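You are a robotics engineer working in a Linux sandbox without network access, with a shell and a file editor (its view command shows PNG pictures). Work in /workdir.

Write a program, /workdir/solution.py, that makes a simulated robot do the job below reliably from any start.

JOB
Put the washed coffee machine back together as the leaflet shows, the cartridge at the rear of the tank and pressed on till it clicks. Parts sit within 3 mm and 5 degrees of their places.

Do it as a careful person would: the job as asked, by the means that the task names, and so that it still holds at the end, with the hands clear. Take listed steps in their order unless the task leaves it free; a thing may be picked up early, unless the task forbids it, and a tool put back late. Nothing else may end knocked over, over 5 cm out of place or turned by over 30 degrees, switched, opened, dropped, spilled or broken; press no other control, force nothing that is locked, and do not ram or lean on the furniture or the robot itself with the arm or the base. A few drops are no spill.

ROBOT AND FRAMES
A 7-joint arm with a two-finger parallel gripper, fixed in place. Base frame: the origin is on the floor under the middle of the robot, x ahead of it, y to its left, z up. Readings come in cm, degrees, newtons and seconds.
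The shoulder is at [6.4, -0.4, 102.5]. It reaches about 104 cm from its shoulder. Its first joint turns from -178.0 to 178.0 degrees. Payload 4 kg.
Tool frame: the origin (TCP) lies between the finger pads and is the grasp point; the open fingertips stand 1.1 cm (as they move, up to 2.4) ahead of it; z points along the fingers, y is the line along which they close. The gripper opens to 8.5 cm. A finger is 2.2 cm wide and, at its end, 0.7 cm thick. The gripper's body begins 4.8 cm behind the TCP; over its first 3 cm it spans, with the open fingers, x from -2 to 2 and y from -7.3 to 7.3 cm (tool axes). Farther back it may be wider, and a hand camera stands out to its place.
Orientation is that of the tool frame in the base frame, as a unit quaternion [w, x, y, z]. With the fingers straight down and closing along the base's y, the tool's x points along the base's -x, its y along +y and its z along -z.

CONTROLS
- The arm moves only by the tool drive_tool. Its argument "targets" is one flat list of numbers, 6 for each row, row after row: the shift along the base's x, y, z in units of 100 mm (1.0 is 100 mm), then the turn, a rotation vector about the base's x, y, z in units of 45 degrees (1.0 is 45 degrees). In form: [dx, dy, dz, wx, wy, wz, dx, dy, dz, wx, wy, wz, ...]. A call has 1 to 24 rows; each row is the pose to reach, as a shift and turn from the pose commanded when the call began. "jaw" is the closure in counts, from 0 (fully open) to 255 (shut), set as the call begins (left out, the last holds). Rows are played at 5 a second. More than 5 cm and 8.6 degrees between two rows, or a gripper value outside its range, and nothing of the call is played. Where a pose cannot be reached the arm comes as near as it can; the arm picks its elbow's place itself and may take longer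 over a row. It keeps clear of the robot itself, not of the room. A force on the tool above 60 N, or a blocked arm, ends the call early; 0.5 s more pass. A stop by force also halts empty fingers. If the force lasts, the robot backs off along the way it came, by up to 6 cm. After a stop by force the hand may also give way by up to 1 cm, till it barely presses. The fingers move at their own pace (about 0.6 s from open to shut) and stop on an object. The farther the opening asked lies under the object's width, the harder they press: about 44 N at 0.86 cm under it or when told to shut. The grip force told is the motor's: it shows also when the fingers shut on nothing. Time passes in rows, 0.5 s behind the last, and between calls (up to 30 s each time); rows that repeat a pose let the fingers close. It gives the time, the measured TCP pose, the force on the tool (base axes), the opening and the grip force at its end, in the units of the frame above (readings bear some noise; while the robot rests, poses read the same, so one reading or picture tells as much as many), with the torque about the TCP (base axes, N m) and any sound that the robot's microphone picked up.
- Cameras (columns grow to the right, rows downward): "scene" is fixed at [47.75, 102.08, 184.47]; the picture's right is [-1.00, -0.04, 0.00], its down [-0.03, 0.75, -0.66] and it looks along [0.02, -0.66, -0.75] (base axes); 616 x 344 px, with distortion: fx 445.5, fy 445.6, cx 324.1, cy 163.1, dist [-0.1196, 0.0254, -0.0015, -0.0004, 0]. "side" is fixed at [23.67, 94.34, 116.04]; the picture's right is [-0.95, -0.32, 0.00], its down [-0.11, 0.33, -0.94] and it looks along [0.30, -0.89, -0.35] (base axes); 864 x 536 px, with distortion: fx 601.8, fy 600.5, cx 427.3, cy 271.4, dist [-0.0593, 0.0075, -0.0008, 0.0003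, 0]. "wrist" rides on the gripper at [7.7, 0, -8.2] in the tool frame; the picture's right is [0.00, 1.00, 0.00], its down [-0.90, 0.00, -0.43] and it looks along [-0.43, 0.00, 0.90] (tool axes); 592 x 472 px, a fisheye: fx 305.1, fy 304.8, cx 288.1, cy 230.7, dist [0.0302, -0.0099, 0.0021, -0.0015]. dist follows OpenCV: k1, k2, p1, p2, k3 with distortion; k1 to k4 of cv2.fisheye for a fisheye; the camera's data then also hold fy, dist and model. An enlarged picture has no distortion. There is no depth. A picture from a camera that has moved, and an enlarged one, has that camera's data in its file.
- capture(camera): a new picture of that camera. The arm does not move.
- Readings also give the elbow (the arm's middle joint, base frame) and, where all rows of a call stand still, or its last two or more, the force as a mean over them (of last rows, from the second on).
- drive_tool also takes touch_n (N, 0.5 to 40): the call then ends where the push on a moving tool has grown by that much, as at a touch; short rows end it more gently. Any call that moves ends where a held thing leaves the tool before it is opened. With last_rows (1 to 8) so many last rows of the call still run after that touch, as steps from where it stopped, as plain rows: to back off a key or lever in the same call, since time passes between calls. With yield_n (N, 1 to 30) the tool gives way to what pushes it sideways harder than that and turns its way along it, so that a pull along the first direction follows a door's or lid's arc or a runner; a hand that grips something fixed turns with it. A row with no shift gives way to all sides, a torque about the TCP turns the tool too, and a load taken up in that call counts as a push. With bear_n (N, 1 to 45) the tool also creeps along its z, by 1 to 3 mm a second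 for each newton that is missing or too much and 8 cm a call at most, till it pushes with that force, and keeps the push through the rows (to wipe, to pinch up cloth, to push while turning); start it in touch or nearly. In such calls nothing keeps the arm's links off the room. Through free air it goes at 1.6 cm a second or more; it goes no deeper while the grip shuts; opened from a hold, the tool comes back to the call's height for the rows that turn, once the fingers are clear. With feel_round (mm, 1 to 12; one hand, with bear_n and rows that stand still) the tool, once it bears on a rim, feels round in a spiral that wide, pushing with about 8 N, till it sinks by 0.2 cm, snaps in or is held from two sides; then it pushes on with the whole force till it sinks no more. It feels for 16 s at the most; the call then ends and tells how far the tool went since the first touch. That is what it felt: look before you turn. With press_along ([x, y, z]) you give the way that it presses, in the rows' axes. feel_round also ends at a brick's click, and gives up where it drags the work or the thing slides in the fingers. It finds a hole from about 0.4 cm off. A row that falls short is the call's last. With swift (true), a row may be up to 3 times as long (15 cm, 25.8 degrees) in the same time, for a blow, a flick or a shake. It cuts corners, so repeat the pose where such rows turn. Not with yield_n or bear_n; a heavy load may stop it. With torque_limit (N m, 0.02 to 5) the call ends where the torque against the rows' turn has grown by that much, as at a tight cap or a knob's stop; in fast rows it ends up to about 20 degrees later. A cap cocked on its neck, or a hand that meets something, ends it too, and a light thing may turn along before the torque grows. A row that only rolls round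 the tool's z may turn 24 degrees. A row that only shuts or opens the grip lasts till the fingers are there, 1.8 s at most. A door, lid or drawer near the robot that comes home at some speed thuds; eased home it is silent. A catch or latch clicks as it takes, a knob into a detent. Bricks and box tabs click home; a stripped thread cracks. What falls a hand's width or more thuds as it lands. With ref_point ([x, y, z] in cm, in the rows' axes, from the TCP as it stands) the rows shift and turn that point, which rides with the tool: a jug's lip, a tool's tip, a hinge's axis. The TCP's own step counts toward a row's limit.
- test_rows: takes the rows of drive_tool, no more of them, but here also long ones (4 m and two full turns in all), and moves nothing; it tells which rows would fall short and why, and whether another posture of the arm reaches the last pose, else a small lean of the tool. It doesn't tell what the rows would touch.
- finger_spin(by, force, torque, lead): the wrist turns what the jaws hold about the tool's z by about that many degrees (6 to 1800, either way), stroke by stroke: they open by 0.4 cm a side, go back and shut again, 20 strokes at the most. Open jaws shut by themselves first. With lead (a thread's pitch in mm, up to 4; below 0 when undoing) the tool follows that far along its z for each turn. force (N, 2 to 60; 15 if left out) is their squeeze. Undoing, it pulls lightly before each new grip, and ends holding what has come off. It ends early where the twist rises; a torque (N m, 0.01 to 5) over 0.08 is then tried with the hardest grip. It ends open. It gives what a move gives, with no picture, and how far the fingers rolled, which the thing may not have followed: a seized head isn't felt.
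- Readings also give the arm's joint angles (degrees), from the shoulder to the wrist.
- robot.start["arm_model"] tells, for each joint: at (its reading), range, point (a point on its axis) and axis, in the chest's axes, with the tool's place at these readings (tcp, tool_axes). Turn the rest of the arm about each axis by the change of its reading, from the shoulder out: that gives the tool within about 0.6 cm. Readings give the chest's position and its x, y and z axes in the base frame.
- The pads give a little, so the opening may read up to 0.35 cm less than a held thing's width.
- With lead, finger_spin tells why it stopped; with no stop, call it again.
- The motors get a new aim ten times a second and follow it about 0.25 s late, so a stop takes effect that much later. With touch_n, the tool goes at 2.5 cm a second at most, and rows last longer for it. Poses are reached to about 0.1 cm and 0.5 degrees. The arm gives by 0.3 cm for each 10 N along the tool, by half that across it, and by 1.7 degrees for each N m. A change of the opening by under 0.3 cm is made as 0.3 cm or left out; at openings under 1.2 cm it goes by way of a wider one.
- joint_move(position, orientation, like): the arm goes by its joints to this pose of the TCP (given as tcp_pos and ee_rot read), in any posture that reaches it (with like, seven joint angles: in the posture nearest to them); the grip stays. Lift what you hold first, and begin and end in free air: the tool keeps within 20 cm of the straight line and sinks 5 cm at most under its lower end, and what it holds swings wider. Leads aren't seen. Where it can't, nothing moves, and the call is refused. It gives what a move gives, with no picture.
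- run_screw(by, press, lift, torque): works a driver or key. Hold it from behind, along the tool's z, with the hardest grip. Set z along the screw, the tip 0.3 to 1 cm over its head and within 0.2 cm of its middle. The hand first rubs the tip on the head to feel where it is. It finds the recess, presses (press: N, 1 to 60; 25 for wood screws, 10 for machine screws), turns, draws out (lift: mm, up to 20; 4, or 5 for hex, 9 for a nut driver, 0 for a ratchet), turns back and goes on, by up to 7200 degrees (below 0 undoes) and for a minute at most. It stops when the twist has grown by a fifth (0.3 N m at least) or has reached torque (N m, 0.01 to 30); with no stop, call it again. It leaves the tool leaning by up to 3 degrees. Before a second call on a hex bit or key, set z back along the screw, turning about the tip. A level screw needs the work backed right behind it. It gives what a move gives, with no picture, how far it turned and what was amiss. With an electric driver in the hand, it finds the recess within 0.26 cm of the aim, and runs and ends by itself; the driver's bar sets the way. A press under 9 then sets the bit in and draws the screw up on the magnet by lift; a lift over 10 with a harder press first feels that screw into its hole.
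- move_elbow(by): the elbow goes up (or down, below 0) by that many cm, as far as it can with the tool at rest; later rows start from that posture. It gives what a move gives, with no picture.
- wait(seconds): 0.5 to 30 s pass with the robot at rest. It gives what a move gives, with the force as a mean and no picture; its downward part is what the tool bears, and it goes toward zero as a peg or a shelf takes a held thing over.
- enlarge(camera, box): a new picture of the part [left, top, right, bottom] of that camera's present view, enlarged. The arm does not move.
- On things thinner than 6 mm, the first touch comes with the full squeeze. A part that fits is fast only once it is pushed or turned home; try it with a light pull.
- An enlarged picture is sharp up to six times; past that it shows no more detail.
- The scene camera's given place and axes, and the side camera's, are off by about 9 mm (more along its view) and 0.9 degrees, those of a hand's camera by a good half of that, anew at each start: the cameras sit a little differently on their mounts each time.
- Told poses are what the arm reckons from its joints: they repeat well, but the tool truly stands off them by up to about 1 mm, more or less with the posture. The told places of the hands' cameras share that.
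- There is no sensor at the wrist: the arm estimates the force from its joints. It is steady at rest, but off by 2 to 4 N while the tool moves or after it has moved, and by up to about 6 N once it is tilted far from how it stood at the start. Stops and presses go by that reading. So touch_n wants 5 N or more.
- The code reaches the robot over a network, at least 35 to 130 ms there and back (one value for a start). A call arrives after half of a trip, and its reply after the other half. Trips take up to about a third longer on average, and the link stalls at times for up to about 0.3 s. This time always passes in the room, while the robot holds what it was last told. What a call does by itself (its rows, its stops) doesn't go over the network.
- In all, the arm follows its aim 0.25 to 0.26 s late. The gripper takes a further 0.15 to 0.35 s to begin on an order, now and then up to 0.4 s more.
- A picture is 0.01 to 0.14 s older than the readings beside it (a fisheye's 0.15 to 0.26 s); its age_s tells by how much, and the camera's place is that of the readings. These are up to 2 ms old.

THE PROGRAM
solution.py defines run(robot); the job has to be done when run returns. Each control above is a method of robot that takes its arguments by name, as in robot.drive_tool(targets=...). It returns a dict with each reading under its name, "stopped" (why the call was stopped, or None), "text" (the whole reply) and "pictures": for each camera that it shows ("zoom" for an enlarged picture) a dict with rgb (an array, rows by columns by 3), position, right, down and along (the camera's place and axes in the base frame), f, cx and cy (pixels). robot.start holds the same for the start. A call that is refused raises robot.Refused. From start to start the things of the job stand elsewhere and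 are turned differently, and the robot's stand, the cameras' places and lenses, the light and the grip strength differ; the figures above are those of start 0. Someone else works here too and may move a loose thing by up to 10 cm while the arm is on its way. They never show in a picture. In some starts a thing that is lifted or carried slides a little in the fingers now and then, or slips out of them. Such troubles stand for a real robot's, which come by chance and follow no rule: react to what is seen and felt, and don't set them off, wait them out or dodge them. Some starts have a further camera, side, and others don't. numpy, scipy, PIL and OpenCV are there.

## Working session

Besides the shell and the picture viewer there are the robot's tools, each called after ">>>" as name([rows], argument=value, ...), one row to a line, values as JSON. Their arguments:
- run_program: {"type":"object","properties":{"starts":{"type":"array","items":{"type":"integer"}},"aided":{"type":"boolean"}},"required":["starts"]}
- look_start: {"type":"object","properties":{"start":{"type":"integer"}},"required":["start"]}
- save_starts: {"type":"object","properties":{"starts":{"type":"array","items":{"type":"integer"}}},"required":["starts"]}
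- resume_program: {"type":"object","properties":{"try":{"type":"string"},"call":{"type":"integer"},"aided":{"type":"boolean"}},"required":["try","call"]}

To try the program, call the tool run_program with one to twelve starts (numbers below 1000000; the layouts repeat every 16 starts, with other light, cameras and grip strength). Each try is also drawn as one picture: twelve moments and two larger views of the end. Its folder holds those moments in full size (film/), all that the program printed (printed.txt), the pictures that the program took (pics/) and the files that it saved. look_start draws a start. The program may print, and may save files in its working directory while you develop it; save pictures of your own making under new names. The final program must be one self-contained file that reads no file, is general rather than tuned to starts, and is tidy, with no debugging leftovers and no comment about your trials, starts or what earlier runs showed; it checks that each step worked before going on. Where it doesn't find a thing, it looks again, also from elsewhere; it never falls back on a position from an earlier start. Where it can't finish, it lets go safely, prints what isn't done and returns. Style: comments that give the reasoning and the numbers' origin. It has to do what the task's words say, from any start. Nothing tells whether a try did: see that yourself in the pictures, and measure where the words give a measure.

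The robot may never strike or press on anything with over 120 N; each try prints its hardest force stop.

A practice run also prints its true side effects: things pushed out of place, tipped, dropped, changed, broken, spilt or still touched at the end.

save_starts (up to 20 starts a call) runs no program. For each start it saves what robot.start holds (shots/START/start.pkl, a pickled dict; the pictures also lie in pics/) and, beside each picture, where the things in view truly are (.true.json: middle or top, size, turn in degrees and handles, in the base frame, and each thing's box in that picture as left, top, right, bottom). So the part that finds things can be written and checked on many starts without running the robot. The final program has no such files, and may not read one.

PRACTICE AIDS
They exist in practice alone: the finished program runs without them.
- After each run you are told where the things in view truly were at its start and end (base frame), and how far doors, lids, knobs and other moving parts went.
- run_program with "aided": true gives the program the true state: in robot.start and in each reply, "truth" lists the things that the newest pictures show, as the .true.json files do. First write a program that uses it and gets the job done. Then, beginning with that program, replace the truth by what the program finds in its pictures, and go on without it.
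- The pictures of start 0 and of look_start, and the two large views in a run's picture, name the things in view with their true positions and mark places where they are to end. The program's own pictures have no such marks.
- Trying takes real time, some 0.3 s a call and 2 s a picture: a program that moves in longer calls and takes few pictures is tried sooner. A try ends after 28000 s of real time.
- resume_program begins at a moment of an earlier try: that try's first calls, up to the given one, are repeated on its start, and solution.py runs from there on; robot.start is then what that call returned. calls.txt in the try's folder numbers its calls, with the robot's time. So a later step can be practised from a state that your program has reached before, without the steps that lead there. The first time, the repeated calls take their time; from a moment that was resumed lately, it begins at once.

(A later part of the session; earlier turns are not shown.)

>>> run_program(starts=[0,1,2,3,4,7,9,13], aided=true)

```text
start 0: the program ran to its end; ended at 908 s after 440 calls; force stops 0; side effects: none; picture: runs/016_start0/film.png
truly, at the start (base frame, cm): coffee machine middle [64.1, 0.5, 82.5], turned -98.0 degrees; water tank middle [76.9, 21.0, 79.0], turned -115.0 degrees; riser pipe middle [48.5, 34.5, 80.2], turned -90.0 degrees; tank lid middle [66.4, 38.0, 75.2], turned -22.0 degrees; coffee jug middle [72.1, -21.6, 78.0], turned -87.0 degrees; jug lid middle [70.1, -44.0, 75.1], turned -160.0 degrees; mixing tube middle [48.5, 27.5, 78.6], turned -90.0 degrees; basket bracket middle [44.3, -12.1, 75.4], turned 141.0 degrees; filter basket middle [46.5, -34.7, 77.0], turned 117.0 degrees; mesh filter middle [60.3, -22.6, 76.3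], turned 79.0 degrees; basket lid middle [59.0, -33.5, 75.8], turned -90.0 degrees; outlet arm middle [48.2, 7.6, 75.2], turned 88.0 degrees; coffee scoop middle [53.7, 46.4, 74.9], turned -43.0 degrees; filter cartridge middle [57.3, 23.6, 75.3], turned 75.0 degrees; drying block middle [48.5, 27.5, 75.6], turned -90.0 degrees
truly, at the end (base frame, cm): coffee machine middle [64.1, 0.5, 82.5], turned -98.0 degrees; water tank middle [65.3, 8.9, 90.0], turned -98.0 degrees; riser pipe middle [65.2, 8.8, 91.2], turned -98.0 degrees; tank lid middle [65.3, 8.8, 95.6], turned -98.0 degrees; coffee jug middle [63.1, -6.4, 80.6], turned -98.0 degrees; jug lid middle [63.4, -4.5, 85.0], turned -167.0 degrees; mixing tube middle [63.4, -4.5, 82.8], turned -97.0 degrees; basket bracket middle [63.7, -2.0, 89.3], turned -98.0 degrees; filter basket middle [63.3, -4.5, 90.2], turned -151.0 degrees; mesh filter middle [63.3, -4.7, 90.0], turned -81.0 degrees; basket lid middle [63.2, -4.5, 94.5], turned 53.0 degrees; outlet arm middle [64.1, 2.1, 97.0], turned -99.0 degrees; coffee scoop middle [59.2, 3.4, 81.2], turned -99.0 degrees; filter cartridge middle [68.5, 8.4, 89.8], turned -172.0 degrees; drying block middle [48.4, 27.5, 75.6], turned -90.0 degrees
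truly, parts that move: microwave start button slides from 0 (shut) to 2 (open) mm: -0 at the start, -0 to -0 on the way, -0 at the end
[65] Trying again: the cartridge is not where it was.
[365] Trying again: the scoop is not where it was.
[438] The coffee machine is together again.
[440] OFF: mesh [ 0.26 -0.07 -0.03] yaw 0 tilt 1; outlet arm [ 0.17 -0.22 -0.1 ] yaw -1 tilt 1
[440] calls 440 time 901.1 cpu 90

start 1: the program ran to its end; ended at 1908 s after 849 calls; force stops 0; side effects: none; picture: runs/016_start1/film.png
truly, at the start (base frame, cm): coffee machine middle [68.8, 2.3, 82.5], turned -96.0 degrees; water tank middle [67.3, 22.6, 79.0], turned -90.0 degrees; riser pipe middle [53.5, 34.5, 80.2], turned -90.0 degrees; tank lid middle [81.0, 28.3, 75.2], turned 31.0 degrees; coffee jug middle [74.2, -25.2, 78.0], turned -87.0 degrees; jug lid middle [74.7, -41.6, 75.1], turned -76.0 degrees; mixing tube middle [53.5, 27.5, 78.6], turned -90.0 degrees; basket bracket middle [50.4, -11.5, 75.4], turned 165.0 degrees; filter basket middle [50.9, -25.0, 77.0], turned -78.0 degrees; mesh filter middle [63.7, -18.9, 76.3], turned -89.0 degrees; basket lid middle [55.7, -39.3, 75.8], turned 5.0 degrees; outlet arm middle [53.9, 4.6, 75.2], turned 107.0 degrees; coffee scoop middle [57.6, 35.6, 74.9], turned 17.0 degrees; filter cartridge middle [62.8, 41.8, 75.3], turned 93.0 degrees; drying block middle [53.5, 27.5, 75.6], turned -90.0 degrees
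truly, at the end (base frame, cm): coffee machine middle [72.0, -2.8, 82.5], turned -97.0 degrees; water tank middle [73.0, 5.6, 90.0], turned -97.0 degrees; riser pipe middle [73.0, 5.7, 91.2], turned -173.0 degrees; tank lid middle [73.0, 5.6, 95.6], turned -98.0 degrees; coffee jug middle [71.2, -9.8, 80.6], turned -93.0 degrees; jug lid middle [71.4, -7.8, 85.0], turned -83.0 degrees; mixing tube middle [71.4, -7.8, 82.8], turned 143.0 degrees; basket bracket middle [71.7, -5.3, 89.3], turned -97.0 degrees; filter basket middle [71.4, -7.6, 90.2], turned -101.0 degrees; mesh filter middle [71.5, -7.5, 90.0], turned 36.0 degrees; basket lid middle [71.4, -7.6, 94.5], turned 128.0 degrees; outlet arm middle [72.2, -0.9, 97.0], turned -97.0 degrees; coffee scoop middle [67.1, 0.1, 81.2], turned -98.0 degrees; filter cartridge middle [76.2, 5.2, 89.8], turned 178.0 degrees; leaflet middle [94.4, -24.5, 87.3], turned -86.0 degrees
truly, parts that move: microwave start button slides from 0 (shut) to 2 (open) mm: -0 at the start, -0 to -0 on the way, -0 at the end
[53] Trying again: the machine is not where it was.
[90] HEARD 90 thud cartridge
[90] Trying again: the cartridge has slipped out of the fingers.
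[108] HEARD 108 thud cartridge
[108] Trying again: the cartridge has slipped out of the fingers.
[262] Trying again: the jug stops 0.4 cm short.
[273] Trying again: the jug stops 0.2 cm short.
[304] Trying again: the jug stops 0.5 cm short.
[317] Trying again: the jug stops 0.3 cm short.
[360] The jug doesn't sit well and is set right.
[380] Trying again: the jug stops 0.4 cm short.
[391] Trying again: the jug stops 0.4 cm short.
[411] Trying again: the jug has slipped out of the fingers.
[471] The jug lid doesn't sit well and is set right.
[506] The jug lid doesn't sit well and is set right.
[609] The basket doesn't sit well and is set right.
[665] The mesh doesn't sit well and is set right.
[710] HEARD 710 thud basket lid
[710] Trying again: the basket lid has slipped out of the fingers.
[784] Trying again: the scoop has been moved.
[847] Not done: tank lid, jug, outlet arm.
[849] OFF: jug [ 0.21  0.06 -0.03] yaw 4 tilt 0; mesh [-0.27  0.08 -0.03] yaw 0 tilt 1
[849] calls 849 time 1901.0 cpu 158

start 2: the program ran to its end; ended at 847 s after 433 calls; force stops 0; side effects: none; picture: runs/016_start2/film.png
truly, at the start (base frame, cm): coffee machine middle [55.3, 1.0, 82.5], turned -75.0 degrees; water tank middle [75.4, 14.0, 79.0], turned -128.0 degrees; riser pipe middle [46.8, 35.7, 80.2], turned -102.0 degrees; tank lid middle [70.0, 25.4, 75.2], turned -94.0 degrees; coffee jug middle [60.9, -26.1, 78.0], turned -105.0 degrees; jug lid middle [63.7, -40.3, 75.1], turned -98.0 degrees; mixing tube middle [45.4, 28.8, 78.6], turned -102.0 degrees; basket bracket middle [38.0, -12.1, 75.4], turned -90.0 degrees; filter basket middle [36.0, -26.7, 77.0], turned 63.0 degrees; mesh filter middle [48.2, -21.9, 76.3], turned -85.0 degrees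; basket lid middle [45.7, -44.0, 75.8], turned 172.0 degrees; outlet arm middle [37.3, 5.0, 75.2], turned 130.0 degrees; coffee scoop middle [33.7, 38.7, 74.9], turned 60.0 degrees; filter cartridge middle [52.8, 51.3, 75.3], turned -121.0 degrees; leaflet middle [82.5, -21.2, 87.3], turned -86.0 degrees
truly, at the end (base frame, cm): coffee machine middle [55.3, 1.0, 82.5], turned -75.0 degrees; water tank middle [53.2, 9.2, 90.0], turned -76.0 degrees; riser pipe middle [53.1, 9.2, 91.2], turned -76.0 degrees; tank lid middle [53.2, 9.2, 95.6], turned -75.0 degrees; coffee jug middle [57.0, -5.8, 80.6], turned -76.0 degrees; jug lid middle [56.6, -3.8, 85.0], turned 48.0 degrees; mixing tube middle [56.6, -3.8, 82.8], turned 90.0 degrees; basket bracket middle [55.9, -1.5, 89.3], turned -75.0 degrees; filter basket middle [56.6, -3.8, 90.2], turned 133.0 degrees; mesh filter middle [56.6, -3.9, 90.0], turned -44.0 degrees; basket lid middle [56.6, -3.9, 94.5], turned -37.0 degrees; outlet arm middle [54.9, 2.6, 97.0], turned -75.0 degrees; coffee scoop middle [49.7, 1.9, 81.3], turned -77.0 degrees; filter cartridge middle [56.3, 10.0, 89.8], turned 5.0 degrees; drying block middle [45.4, 28.8, 75.6], turned -102.0 degrees
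truly, parts that move: microwave start button slides from 0 (shut) to 2 (open) mm: -0 at the start, -0 to -0 on the way, -0 at the end
[370] Trying again: the scoop has been moved.
[431] The coffee machine is together again.
[433] OFF: 
[433] calls 433 time 844.2 cpu 74

start 3: the program ran to its end; ended at 896 s after 437 calls; force stops 0; side effects: none; picture: runs/016_start3/film.png
truly, at the start (base frame, cm): coffee machine middle [69.2, 29.6, 82.5], turned -41.0 degrees; water tank middle [58.2, 47.9, 79.0], turned -60.0 degrees; riser pipe middle [29.5, 34.4, 80.2], turned -49.0 degrees; tank lid middle [47.3, 55.0, 75.2], turned -109.0 degrees; coffee jug middle [86.3, 11.6, 78.0], turned -52.0 degrees; jug lid middle [98.2, 5.9, 75.1], turned 136.0 degrees; mixing tube middle [34.2, 29.2, 78.6], turned -49.0 degrees; basket bracket middle [60.1, 4.7, 75.4], turned -45.0 degrees; filter basket middle [71.7, -7.2, 77.0], turned -40.0 degrees; mesh filter middle [67.1, 11.3, 76.3], turned -46.0 degrees; basket lid middle [88.8, -10.7, 75.8], turned -68.0 degrees; outlet arm middle [52.6, 21.8, 75.2], turned -41.0 degrees; coffee scoop middle [47.2, 11.9, 74.9], turned -31.0 degrees; filter cartridge middle [46.2, 39.3, 75.3], turned 59.0 degrees; drying block middle [34.2, 29.2, 75.6], turned -49.0 degrees
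truly, at the end (base frame, cm): coffee machine middle [69.2, 29.6, 82.5], turned -41.0 degrees; water tank middle [62.9, 35.2, 90.0], turned -41.0 degrees; riser pipe middle [62.9, 35.2, 91.2], turned -10.0 degrees; tank lid middle [62.9, 35.2, 95.6], turned -40.0 degrees; coffee jug middle [74.5, 25.0, 80.6], turned -41.0 degrees; jug lid middle [73.1, 26.2, 85.0], turned -131.0 degrees; mixing tube middle [73.1, 26.2, 82.8], turned -34.0 degrees; basket bracket middle [71.2, 27.9, 89.3], turned -41.0 degrees; filter basket middle [73.0, 26.4, 90.2], turned -22.0 degrees; mesh filter middle [73.0, 26.3, 90.0], turned 46.0 degrees; basket lid middle [72.9, 26.3, 94.5], turned -94.0 degrees; outlet arm middle [67.9, 30.7, 97.0], turned -41.0 degrees; coffee scoop middle [64.2, 27.0, 81.2], turned -41.0 degrees; filter cartridge middle [65.0, 37.6, 89.8], turned -106.0 degrees; drying block middle [34.2, 29.2, 75.6], turned -49.0 degrees
truly, parts that move: microwave start button slides from 0 (shut) to 2 (open) mm: -0 at the start, -0 to -0 on the way, -0 at the end
[364] Trying again: the scoop has been moved.
[435] Not done: tank.
[437] OFF: 
[437] calls 437 time 891.6 cpu 80

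start 4: the program ran to its end; ended at 1155 s after 539 calls; force stops 0; side effects: none; picture: runs/016_start4/film.png
truly, at the start (base frame, cm): coffee machine middle [68.0, 15.0, 82.5], turned -95.0 degrees; water tank middle [66.5, 40.1, 79.0], turned -86.0 degrees; riser pipe middle [47.0, 47.5, 80.2], turned -95.0 degrees; tank lid middle [67.2, 52.2, 75.2], turned -22.0 degrees; coffee jug middle [71.0, -6.5, 78.0], turned -90.0 degrees; jug lid middle [72.2, -24.0, 75.1], turned 141.0 degrees; mixing tube middle [46.4, 40.5, 78.6], turned -95.0 degrees; basket bracket middle [48.0, 1.4, 75.4], turned -88.0 degrees; filter basket middle [46.2, -16.9, 77.0], turned -128.0 degrees; mesh filter middle [58.5, -6.0, 76.3], turned -103.0 degrees; basket lid middle [59.5, -18.1, 75.8], turned -81.0 degrees; outlet arm middle [50.1, 18.6, 75.2], turned -62.0 degrees; coffee scoop middle [51.0, 46.5, 75.0], turned -11.0 degrees; filter cartridge middle [49.6, 62.5, 75.3], turned 122.0 degrees; drying block middle [46.4, 40.5, 75.6], turned -95.0 degrees
truly, at the end (base frame, cm): coffee machine middle [68.0, 15.0, 82.5], turned -95.0 degrees; water tank middle [68.7, 23.6, 90.0], turned -95.0 degrees; riser pipe middle [68.7, 23.6, 91.2], turned 175.0 degrees; tank lid middle [68.6, 23.5, 95.6], turned -95.0 degrees; coffee jug middle [67.4, 8.1, 80.6], turned -95.0 degrees; jug lid middle [67.5, 10.1, 85.0], turned -55.0 degrees; mixing tube middle [67.5, 10.1, 82.8], turned 99.0 degrees; basket bracket middle [67.8, 12.5, 89.3], turned -95.0 degrees; filter basket middle [67.5, 10.2, 90.2], turned -95.0 degrees; mesh filter middle [67.6, 10.2, 90.0], turned 29.0 degrees; basket lid middle [67.4, 10.2, 94.5], turned 96.0 degrees; outlet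 arm middle [68.0, 16.8, 97.0], turned -96.0 degrees; coffee scoop middle [63.0, 17.7, 81.2], turned -96.0 degrees; filter cartridge middle [71.9, 23.3, 89.8], turned 50.0 degrees
truly, parts that move: microwave start button slides from 0 (shut) to 2 (open) mm: -0 at the start, -0 to -0 on the way, -0 at the end
[64] Trying again: the cartridge is not where it was.
[350] Trying again: the machine is not where it was.
[388] The basket lid doesn't sit well and is set right.
[457] Trying again: the scoop has been moved.
[537] Not done: tank lid, basket lid.
[539] OFF: basket lid [-0.17 -0.18 -0.03] yaw 0 tilt 2
[539] calls 539 time 1145.5 cpu 127

start 7: the program ran to its end; ended at 302 s after 132 calls; force stops 0; side effects: none; picture: runs/016_start7/film.png
truly, at the start (base frame, cm): coffee machine middle [50.3, 38.7, 82.5], turned -34.0 degrees; water tank middle [40.1, 59.4, 79.0], turned -155.0 degrees; riser pipe middle [15.1, 52.1, 80.2], turned -46.0 degrees; tank lid middle [27.6, 74.7, 75.2], turned 67.0 degrees; coffee jug middle [75.7, 29.1, 78.0], turned -43.0 degrees; jug lid middle [87.2, 16.7, 75.1], turned 92.0 degrees; mixing tube middle [20.0, 47.0, 78.6], turned -46.0 degrees; basket bracket middle [47.7, 16.2, 75.4], turned -49.0 degrees; filter basket middle [57.8, 2.3, 77.0], turned 85.0 degrees; mesh filter middle [64.9, 22.6, 76.3], turned 127.0 degrees; basket lid middle [74.7, 7.5, 75.8], turned -110.0 degrees; outlet arm middle [31.0, 27.3, 75.2], turned 137.0 degrees; coffee scoop middle [33.8, 31.9, 74.9], turned -133.0 degrees; filter cartridge middle [21.9, 58.7, 75.3], turned -112.0 degrees; drying block middle [20.0, 47.0, 75.6], turned -46.0 degrees
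truly, at the end (base frame, cm): coffee machine middle [50.3, 38.7, 82.5], turned -34.0 degrees; water tank middle [43.4, 43.5, 90.0], turned -34.0 degrees; riser pipe middle [40.6, 53.3, 74.6], turned 154.0 degrees; tank lid middle [27.6, 74.7, 75.2], turned 67.0 degrees; coffee jug middle [75.7, 29.1, 78.0], turned -43.0 degrees; jug lid middle [87.2, 16.7, 75.1], turned 92.0 degrees; mixing tube middle [20.0, 47.0, 78.6], turned -46.0 degrees; basket bracket middle [47.7, 16.2, 75.4], turned -49.0 degrees; filter basket middle [57.8, 2.3, 77.0], turned 85.0 degrees; mesh filter middle [64.9, 22.6, 76.3], turned 127.0 degrees; basket lid middle [74.7, 7.5, 75.8], turned -110.0 degrees; outlet arm middle [31.0, 27.3, 75.2], turned 137.0 degrees; coffee scoop middle [33.8, 31.9, 74.9], turned -133.0 degrees; filter cartridge middle [45.2, 46.2, 89.8], turned -103.0 degrees
truly, parts that move: microwave start button slides from 0 (shut) to 2 (open) mm: -0 at the start, -0 to -0 on the way, -0 at the end
[125] HEARD 125 thud pipe
[125] Trying again: the pipe has slipped out of the fingers.
[129] Trying again: no grip gets the pipe to its place.
[129] Trying again: no grip gets the pipe to its place.
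[129] Trying again: no grip gets the pipe to its place.
[129] Trying again: no grip gets the pipe to its place.
[129] Trying again: no grip gets the pipe to its place.
[129] Trying again: no grip gets the pipe to its place.
[129] Trying again: no grip gets the pipe to its place.
[129] Trying again: no grip gets the pipe to its place.
[129] Stopping: trying again is of no use.
[130] Not done: pipe, tank lid, jug, jug lid, tube, bracket, basket, mesh, basket lid, scoop, outlet arm.
[132] OFF: pipe [ -7.71   6.68 -16.6 ] yaw 0 tilt 90; tank lid [-30.45  17.15 -20.47] yaw -79 tilt 0; jug [19.59  6.24 -2.63] yaw -9 tilt 0; jug lid [37.89  2.4  -9.9 ] yaw 0 tilt 0; tube [-34.76 -10.06  -4.2 ] yaw 0 tilt 0; bracket [  7.83 -20.11 -13.99] yaw -15 tilt 0; basket [ 21.57 -25.98 -13.27] yaw 0 tilt 0; mesh [ 16.11  -5.18 -13.73] yaw 0 tilt 0; basket lid [ 32.68 -12.22 -18.73] yaw 0 tilt 0; scoop [-7.68 -9.66 -6.4 ] yaw -99 tilt 90; outlet arm [ -7.87 -20.24 -21.9 ] yaw 171 tilt 0
[132] calls 132 time 301.7 cpu 375

start 9: the program ran to its end; ended at 966 s after 453 calls; force stops 0; side effects: none; picture: runs/016_start9/film.png
truly, at the start (base frame, cm): coffee machine middle [64.0, 2.1, 82.5], turned -80.0 degrees; water tank middle [63.4, 24.7, 79.0], turned 97.0 degrees; riser pipe middle [51.1, 34.0, 80.2], turned -89.0 degrees; tank lid middle [62.8, 35.5, 75.2], turned -61.0 degrees; coffee jug middle [72.3, -24.5, 78.0], turned 74.0 degrees; jug lid middle [52.4, -46.1, 75.1], turned -46.0 degrees; mixing tube middle [51.2, 27.0, 78.6], turned -89.0 degrees; basket bracket middle [47.6, -12.8, 75.4], turned -91.0 degrees; filter basket middle [46.1, -28.9, 77.0], turned -10.0 degrees; mesh filter middle [48.2, 7.4, 76.3], turned 147.0 degrees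; basket lid middle [59.3, -30.9, 75.8], turned 94.0 degrees; outlet arm middle [42.8, 36.7, 75.2], turned 92.0 degrees; coffee scoop middle [76.3, 25.1, 74.9], turned 96.0 degrees; filter cartridge middle [61.1, 47.0, 75.3], turned -154.0 degrees
truly, at the end (base frame, cm): coffee machine middle [64.0, 2.1, 82.5], turned -80.0 degrees; water tank middle [62.6, 10.4, 90.0], turned -80.0 degrees; riser pipe middle [62.5, 10.5, 91.2], turned -76.0 degrees; tank lid middle [62.5, 10.3, 95.6], turned -80.0 degrees; coffee jug middle [65.3, -4.7, 80.6], turned -80.0 degrees; jug lid middle [65.0, -2.8, 85.0], turned 115.0 degrees; mixing tube middle [65.0, -2.8, 82.8], turned -154.0 degrees; basket bracket middle [64.5, -0.4, 89.3], turned -80.0 degrees; filter basket middle [65.0, -2.8, 90.2], turned -5.0 degrees; mesh filter middle [65.1, -2.9, 90.0], turned 169.0 degrees; basket lid middle [65.0, -2.8, 94.5], turned -35.0 degrees; outlet arm middle [63.8, 3.8, 97.0], turned -79.0 degrees; coffee scoop middle [58.5, 3.4, 81.2], turned -81.0 degrees; filter cartridge middle [65.7, 11.0, 89.7], turned 17.0 degrees; drying block middle [51.2, 27.0, 75.6], turned -89.0 degrees
truly, parts that move: microwave start button slides from 0 (shut) to 2 (open) mm: -0 at the start, -0 to -0 on the way, -0 at the end
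[391] Trying again: the scoop has been moved.
[451] The coffee machine is together again.
[453] OFF: mesh [ 0.12  0.22 -0.03] yaw 0 tilt 1
[453] calls 453 time 958.8 cpu 95

start 13: the program ran to its end; ended at 926 s after 444 calls; force stops 0; side effects: none; picture: runs/016_start13/film.png
truly, at the start (base frame, cm): coffee machine middle [67.3, 0.5, 82.5], turned -91.0 degrees; water tank middle [66.3, 19.5, 79.0], turned -74.0 degrees; riser pipe middle [49.3, 29.8, 80.2], turned -81.0 degrees; tank lid middle [53.2, 3.8, 75.2], turned 150.0 degrees; coffee jug middle [79.6, -21.8, 78.0], turned 171.0 degrees; jug lid middle [76.7, -43.4, 75.1], turned 121.0 degrees; mixing tube middle [50.3, 22.9, 78.6], turned -81.0 degrees; basket bracket middle [52.4, -11.7, 75.4], turned -92.0 degrees; filter basket middle [52.9, -26.2, 77.0], turned -81.0 degrees; mesh filter middle [64.2, -22.4, 76.3], turned -95.0 degrees; basket lid middle [62.1, -42.0, 75.8], turned -143.0 degrees; outlet arm middle [78.1, 26.6, 75.2], turned 112.0 degrees; coffee scoop middle [79.3, 7.9, 74.9], turned -45.0 degrees; filter cartridge middle [60.4, 46.3, 75.3], turned -41.0 degrees; drying block middle [50.3, 22.9, 75.6], turned -81.0 degrees
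truly, at the end (base frame, cm): coffee machine middle [67.3, 0.5, 82.5], turned -91.0 degrees; water tank middle [67.3, 9.0, 90.0], turned -91.0 degrees; riser pipe middle [67.3, 9.0, 91.2], turned 180.0 degrees; tank lid middle [67.4, 9.0, 95.6], turned 89.0 degrees; coffee jug middle [67.2, -6.4, 80.6], turned -90.0 degrees; jug lid middle [67.3, -4.5, 85.0], turned -177.0 degrees; mixing tube middle [67.3, -4.5, 82.8], turned -91.0 degrees; basket bracket middle [67.3, -2.1, 89.3], turned -91.0 degrees; filter basket middle [67.3, -4.4, 90.2], turned -84.0 degrees; mesh filter middle [67.3, -4.5, 90.0], turned -79.0 degrees; basket lid middle [67.2, -4.5, 94.5], turned -130.0 degrees; outlet arm middle [67.2, 2.3, 97.0], turned -91.0 degrees; coffee scoop middle [62.1, 2.8, 81.2], turned -91.0 degrees; filter cartridge middle [70.5, 8.9, 89.8], turned -55.0 degrees; drying block middle [50.3, 22.8, 75.6], turned -81.0 degrees
truly, parts that move: microwave start button slides from 0 (shut) to 2 (open) mm: -0 at the start, -0 to -0 on the way, -0 at the end
[345] Trying again: there is no free way for the arm.
[381] Trying again: the scoop has been moved.
[442] The coffee machine is together again.
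[444] OFF: 
[444] calls 444 time 923.1 cpu 93
```

```bash
cd /workdir && for s in 0 9; do n=$(grep "> put mesh" runs/016_start$s/log.txt | head -1 | cut -c2-5); W=200 ./lg 016_start$s $n $((n+14)) 'fit |view|> |travel|< refit |take|sits'; echo; done
```

```text
[ 302 620.0] < refit_held 0.8935833555495004 mesh: d[-0.06 0.05 0.07] yaw 0.0 tilt 0.1/0 (0.1s)
[ 302 620.0] < next_step machine[0 c0.0] grips [ 0. -0. 2.97]a90w1.4/c0.0 (0.0s)
[ 303 622.4] . drive 7 [ 60.25 -22.58 103.12] F [ 0.4 -0.5 -1.4] w 1.41 q [-22 40 2 50 -2 89 -98] 
[ 304 632.4] . joint 0 [ 63.49 -4.35 103.11] F [ 1. 0. -0.4] w 1.41 q [-5 38 -1 54 1 87 85] 
[ 306 634.9] . drive 3 {'touch_n': 12.0} [ 63.41 -4.34 100.04] F [ 1.3 -0.6 -0.1] w 1.41 q [-5 39 -2 59 1 82 86] 
[ 307 634.9] < refit_held 0.9126262062972054 mesh: d[0.05 0.07 0.08] yaw 0.0 tilt 0.1/0 (0.1s)
[ 307 634.9] < settle 0.790248116288815 basket: d[ 0.08 -0.01 0.14] yaw 0.0 tilt 1.1/1 (0.1s)
[ 307 634.9] < line_up None mesh: d[0.05 0.07 0.08] yaw 0.0 tilt 0.1/0; basket: d[ 0.08 -0.01 0.14] yaw 0.0 tilt 1.1/1 (0.4s)
[ 308 636.6] . drive 3 [ 63.41 -4.44 100.07] F [ 1.3 0. -0.2] w 1.41 q [-5 39 -2 59 1 82 85] 
[ 309 642.0] . drive 24 {'touch_n': 7.0} [63.52 -4.39 94.25] F [ 1.1 0. -0.6] w 1.41 q [-5 41 -2 65 1 74 85] 
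[ 310 644.5] . drive 9 {'touch_n': 7.0} [63.44 -4.49 93.11] F [2.8 0.9 0.7] w 1.41 q [-6 41 -2 67 2 71 84] TOUCH@9
[ 310 644.5] < lower 0 (0.0s)
[ 311 646.5] . drive 5 {'jaw': 192} [63.43 -4.47 93.03] F [3.16 0.9 0.1 ] w 2.13 q [-6 41 -2 67 2 71 84] 
[ 312 648.2] . drive 6 [63.43 -4.5 96.05] F [1. 0. 0.3] w 2.17 q [-6 40 -2 64 2 76 84] 
[ 312 648.2] < put mesh: d[ 0.08 0.02 -6.8 ] yaw 0.0 tilt 0.0/0; machine: d[0.02 0.06 0.07] yaw -0.7 tilt 0.0/0 (1.0s)
[ 313 648.2] < settle 0.9058733614543453 mesh: d[-0.04 0.03 0.1 ] yaw 0.0 tilt 1.1/1 (0.1s)
[ 313 648.2] < measure (np.float64(0.9058733614543453), np.True_) mesh: d[-0.04 0.03 0.1 ] yaw 0.0 tilt 1.1/1 (0.1s)
[ 313 648.2] < next_step t[0 c0.0] machine[0 c0.0] grips [0. 0. 1.1]a90w2.4/c0.0 (0.2s)
[ 314 649.9] . drive 2 [ 63.43 -4.48 100.1 ] F [ 1.1 0.9 -2.2] w 2.13 q [-6 39 -2 59 2 82 85] 
[ 315 659.4] . joint 0 [ 59.01 -33.48 93.97] F [0.7 1.2 0.1] w 2.13 q [-31 49 3 51 -3 80 -87] 
[ 316 661.4] . drive 5 {'jaw': 153} [ 59.01 -33.48 93.98] F [ 0.55 1.01 -0.14] w 3.44 q [-31 49 3 51 -3 80 -87] 

[ 305 628.8] < refit_held 0.8929736969436672 mesh: d[ 0.05 0.04 -0.09] yaw 0.0 tilt 0.2/0 (0.1s)
[ 305 628.8] < next_step machine[1 c0.0] grips [-0.04 0.04 2.99]a90w1.4/c0.0 (0.0s)
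[ 306 631.1] . drive 7 [ 48.27 7.39 102.95] F [-0.1 1.8 0.6] w 1.37 q [ 11 18 2 88 0 74 -98] 
[ 307 633.7] . joint 0 [ 65.04 -2.71 102.85] F [-0.3 0.1 0.5] w 1.37 q [ -2 41 1 50 0 89 -77] 
[ 309 636.1] . drive 3 {'touch_n': 12.0} [65.05 -2.6 99.98] F [-0.7 -0.8 1.7] w 1.37 q [ -2 41 1 54 0 84 -76] 
[ 310 636.1] < refit_held 0.9103785516547319 mesh: d[ 0.06 0.02 -0.08] yaw 0.0 tilt 0.0/0 (0.1s)
[ 310 636.1] < settle 0.7854166746516222 basket: d[ 0.08 0. -0.13] yaw 0.0 tilt 0.6/1 (0.1s)
[ 310 636.1] < line_up None mesh: d[ 0.06 0.02 -0.08] yaw 0.0 tilt 0.0/0; basket: d[ 0.08 0. -0.13] yaw 0.0 tilt 0.6/1 (0.5s)
[ 311 637.9] . drive 3 [64.99 -2.69 99.92] F [-0.6 -0.2 1.2] w 1.37 q [ -2 41 2 54 0 84 -77] 
[ 312 643.5] . drive 24 {'touch_n': 7.0} [64.99 -2.73 94.11] F [-0.9 0.4 0.2] w 1.37 q [ -2 43 2 62 -1 75 -77] 
[ 313 646.1] . drive 9 {'touch_n': 7.0} [65.01 -2.79 92.97] F [-0.8 0.5 0.8] w 1.37 q [ -2 43 2 64 -1 73 -77] TOUCH@9
[ 313 646.1] < lower 0 (0.0s)
[ 314 648.1] . drive 5 {'jaw': 192} [65.01 -2.8 92.88] F [-0.78 0.48 -0.1 ] w 2.15 q [ -2 43 2 64 -1 73 -77] 
[ 315 649.9] . drive 6 [65.01 -2.79 95.95] F [-0.7 0.7 -0.5] w 2.15 q [ -2 42 2 60 -1 77 -77] 
[ 315 649.9] < put mesh: d[-0.02 -0.08 -7.07] yaw 0.0 tilt 0.0/0; machine: d[ 0.16 0.11 -0.1 ] yaw 0.3 tilt 0.0/0 (1.0s)
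[ 316 649.9] < settle 0.8824392505485812 mesh: d[ 0.12 0.07 -0.07] yaw 0.0 tilt 1.7/1 (0.1s)
[ 316 649.9] < measure (np.float64(0.8824392505485812), np.True_) mesh: d[ 0.12 0.07 -0.07] yaw 0.0 tilt 1.7/1 (0.1s)
[ 316 649.9] < next_step t[0 c0.0] machine[0 c0.0] grips [0. 0. 1.1]a90w2.4/c0.0 (0.3s)
[ 317 651.7] . drive 2 [64.98 -2.76 99.76] F [-1.3 -0.6 0.7] w 2.15 q [ -2 41 2 55 -1 83 -76] 
[ 318 653.8] . joint 0 [ 59.59 -31.01 93.77] F [-1.1 1.9 0.3] w 2.15 q [-30 48 1 54 -1 79 -90] 
[ 319 655.8] . drive 5 {'jaw': 153} [ 59.6 -31.04 93.81] F [-1.2 1.78 0.15] w 3.44 q [-30 48 1 54 -1 79 -90] 
```

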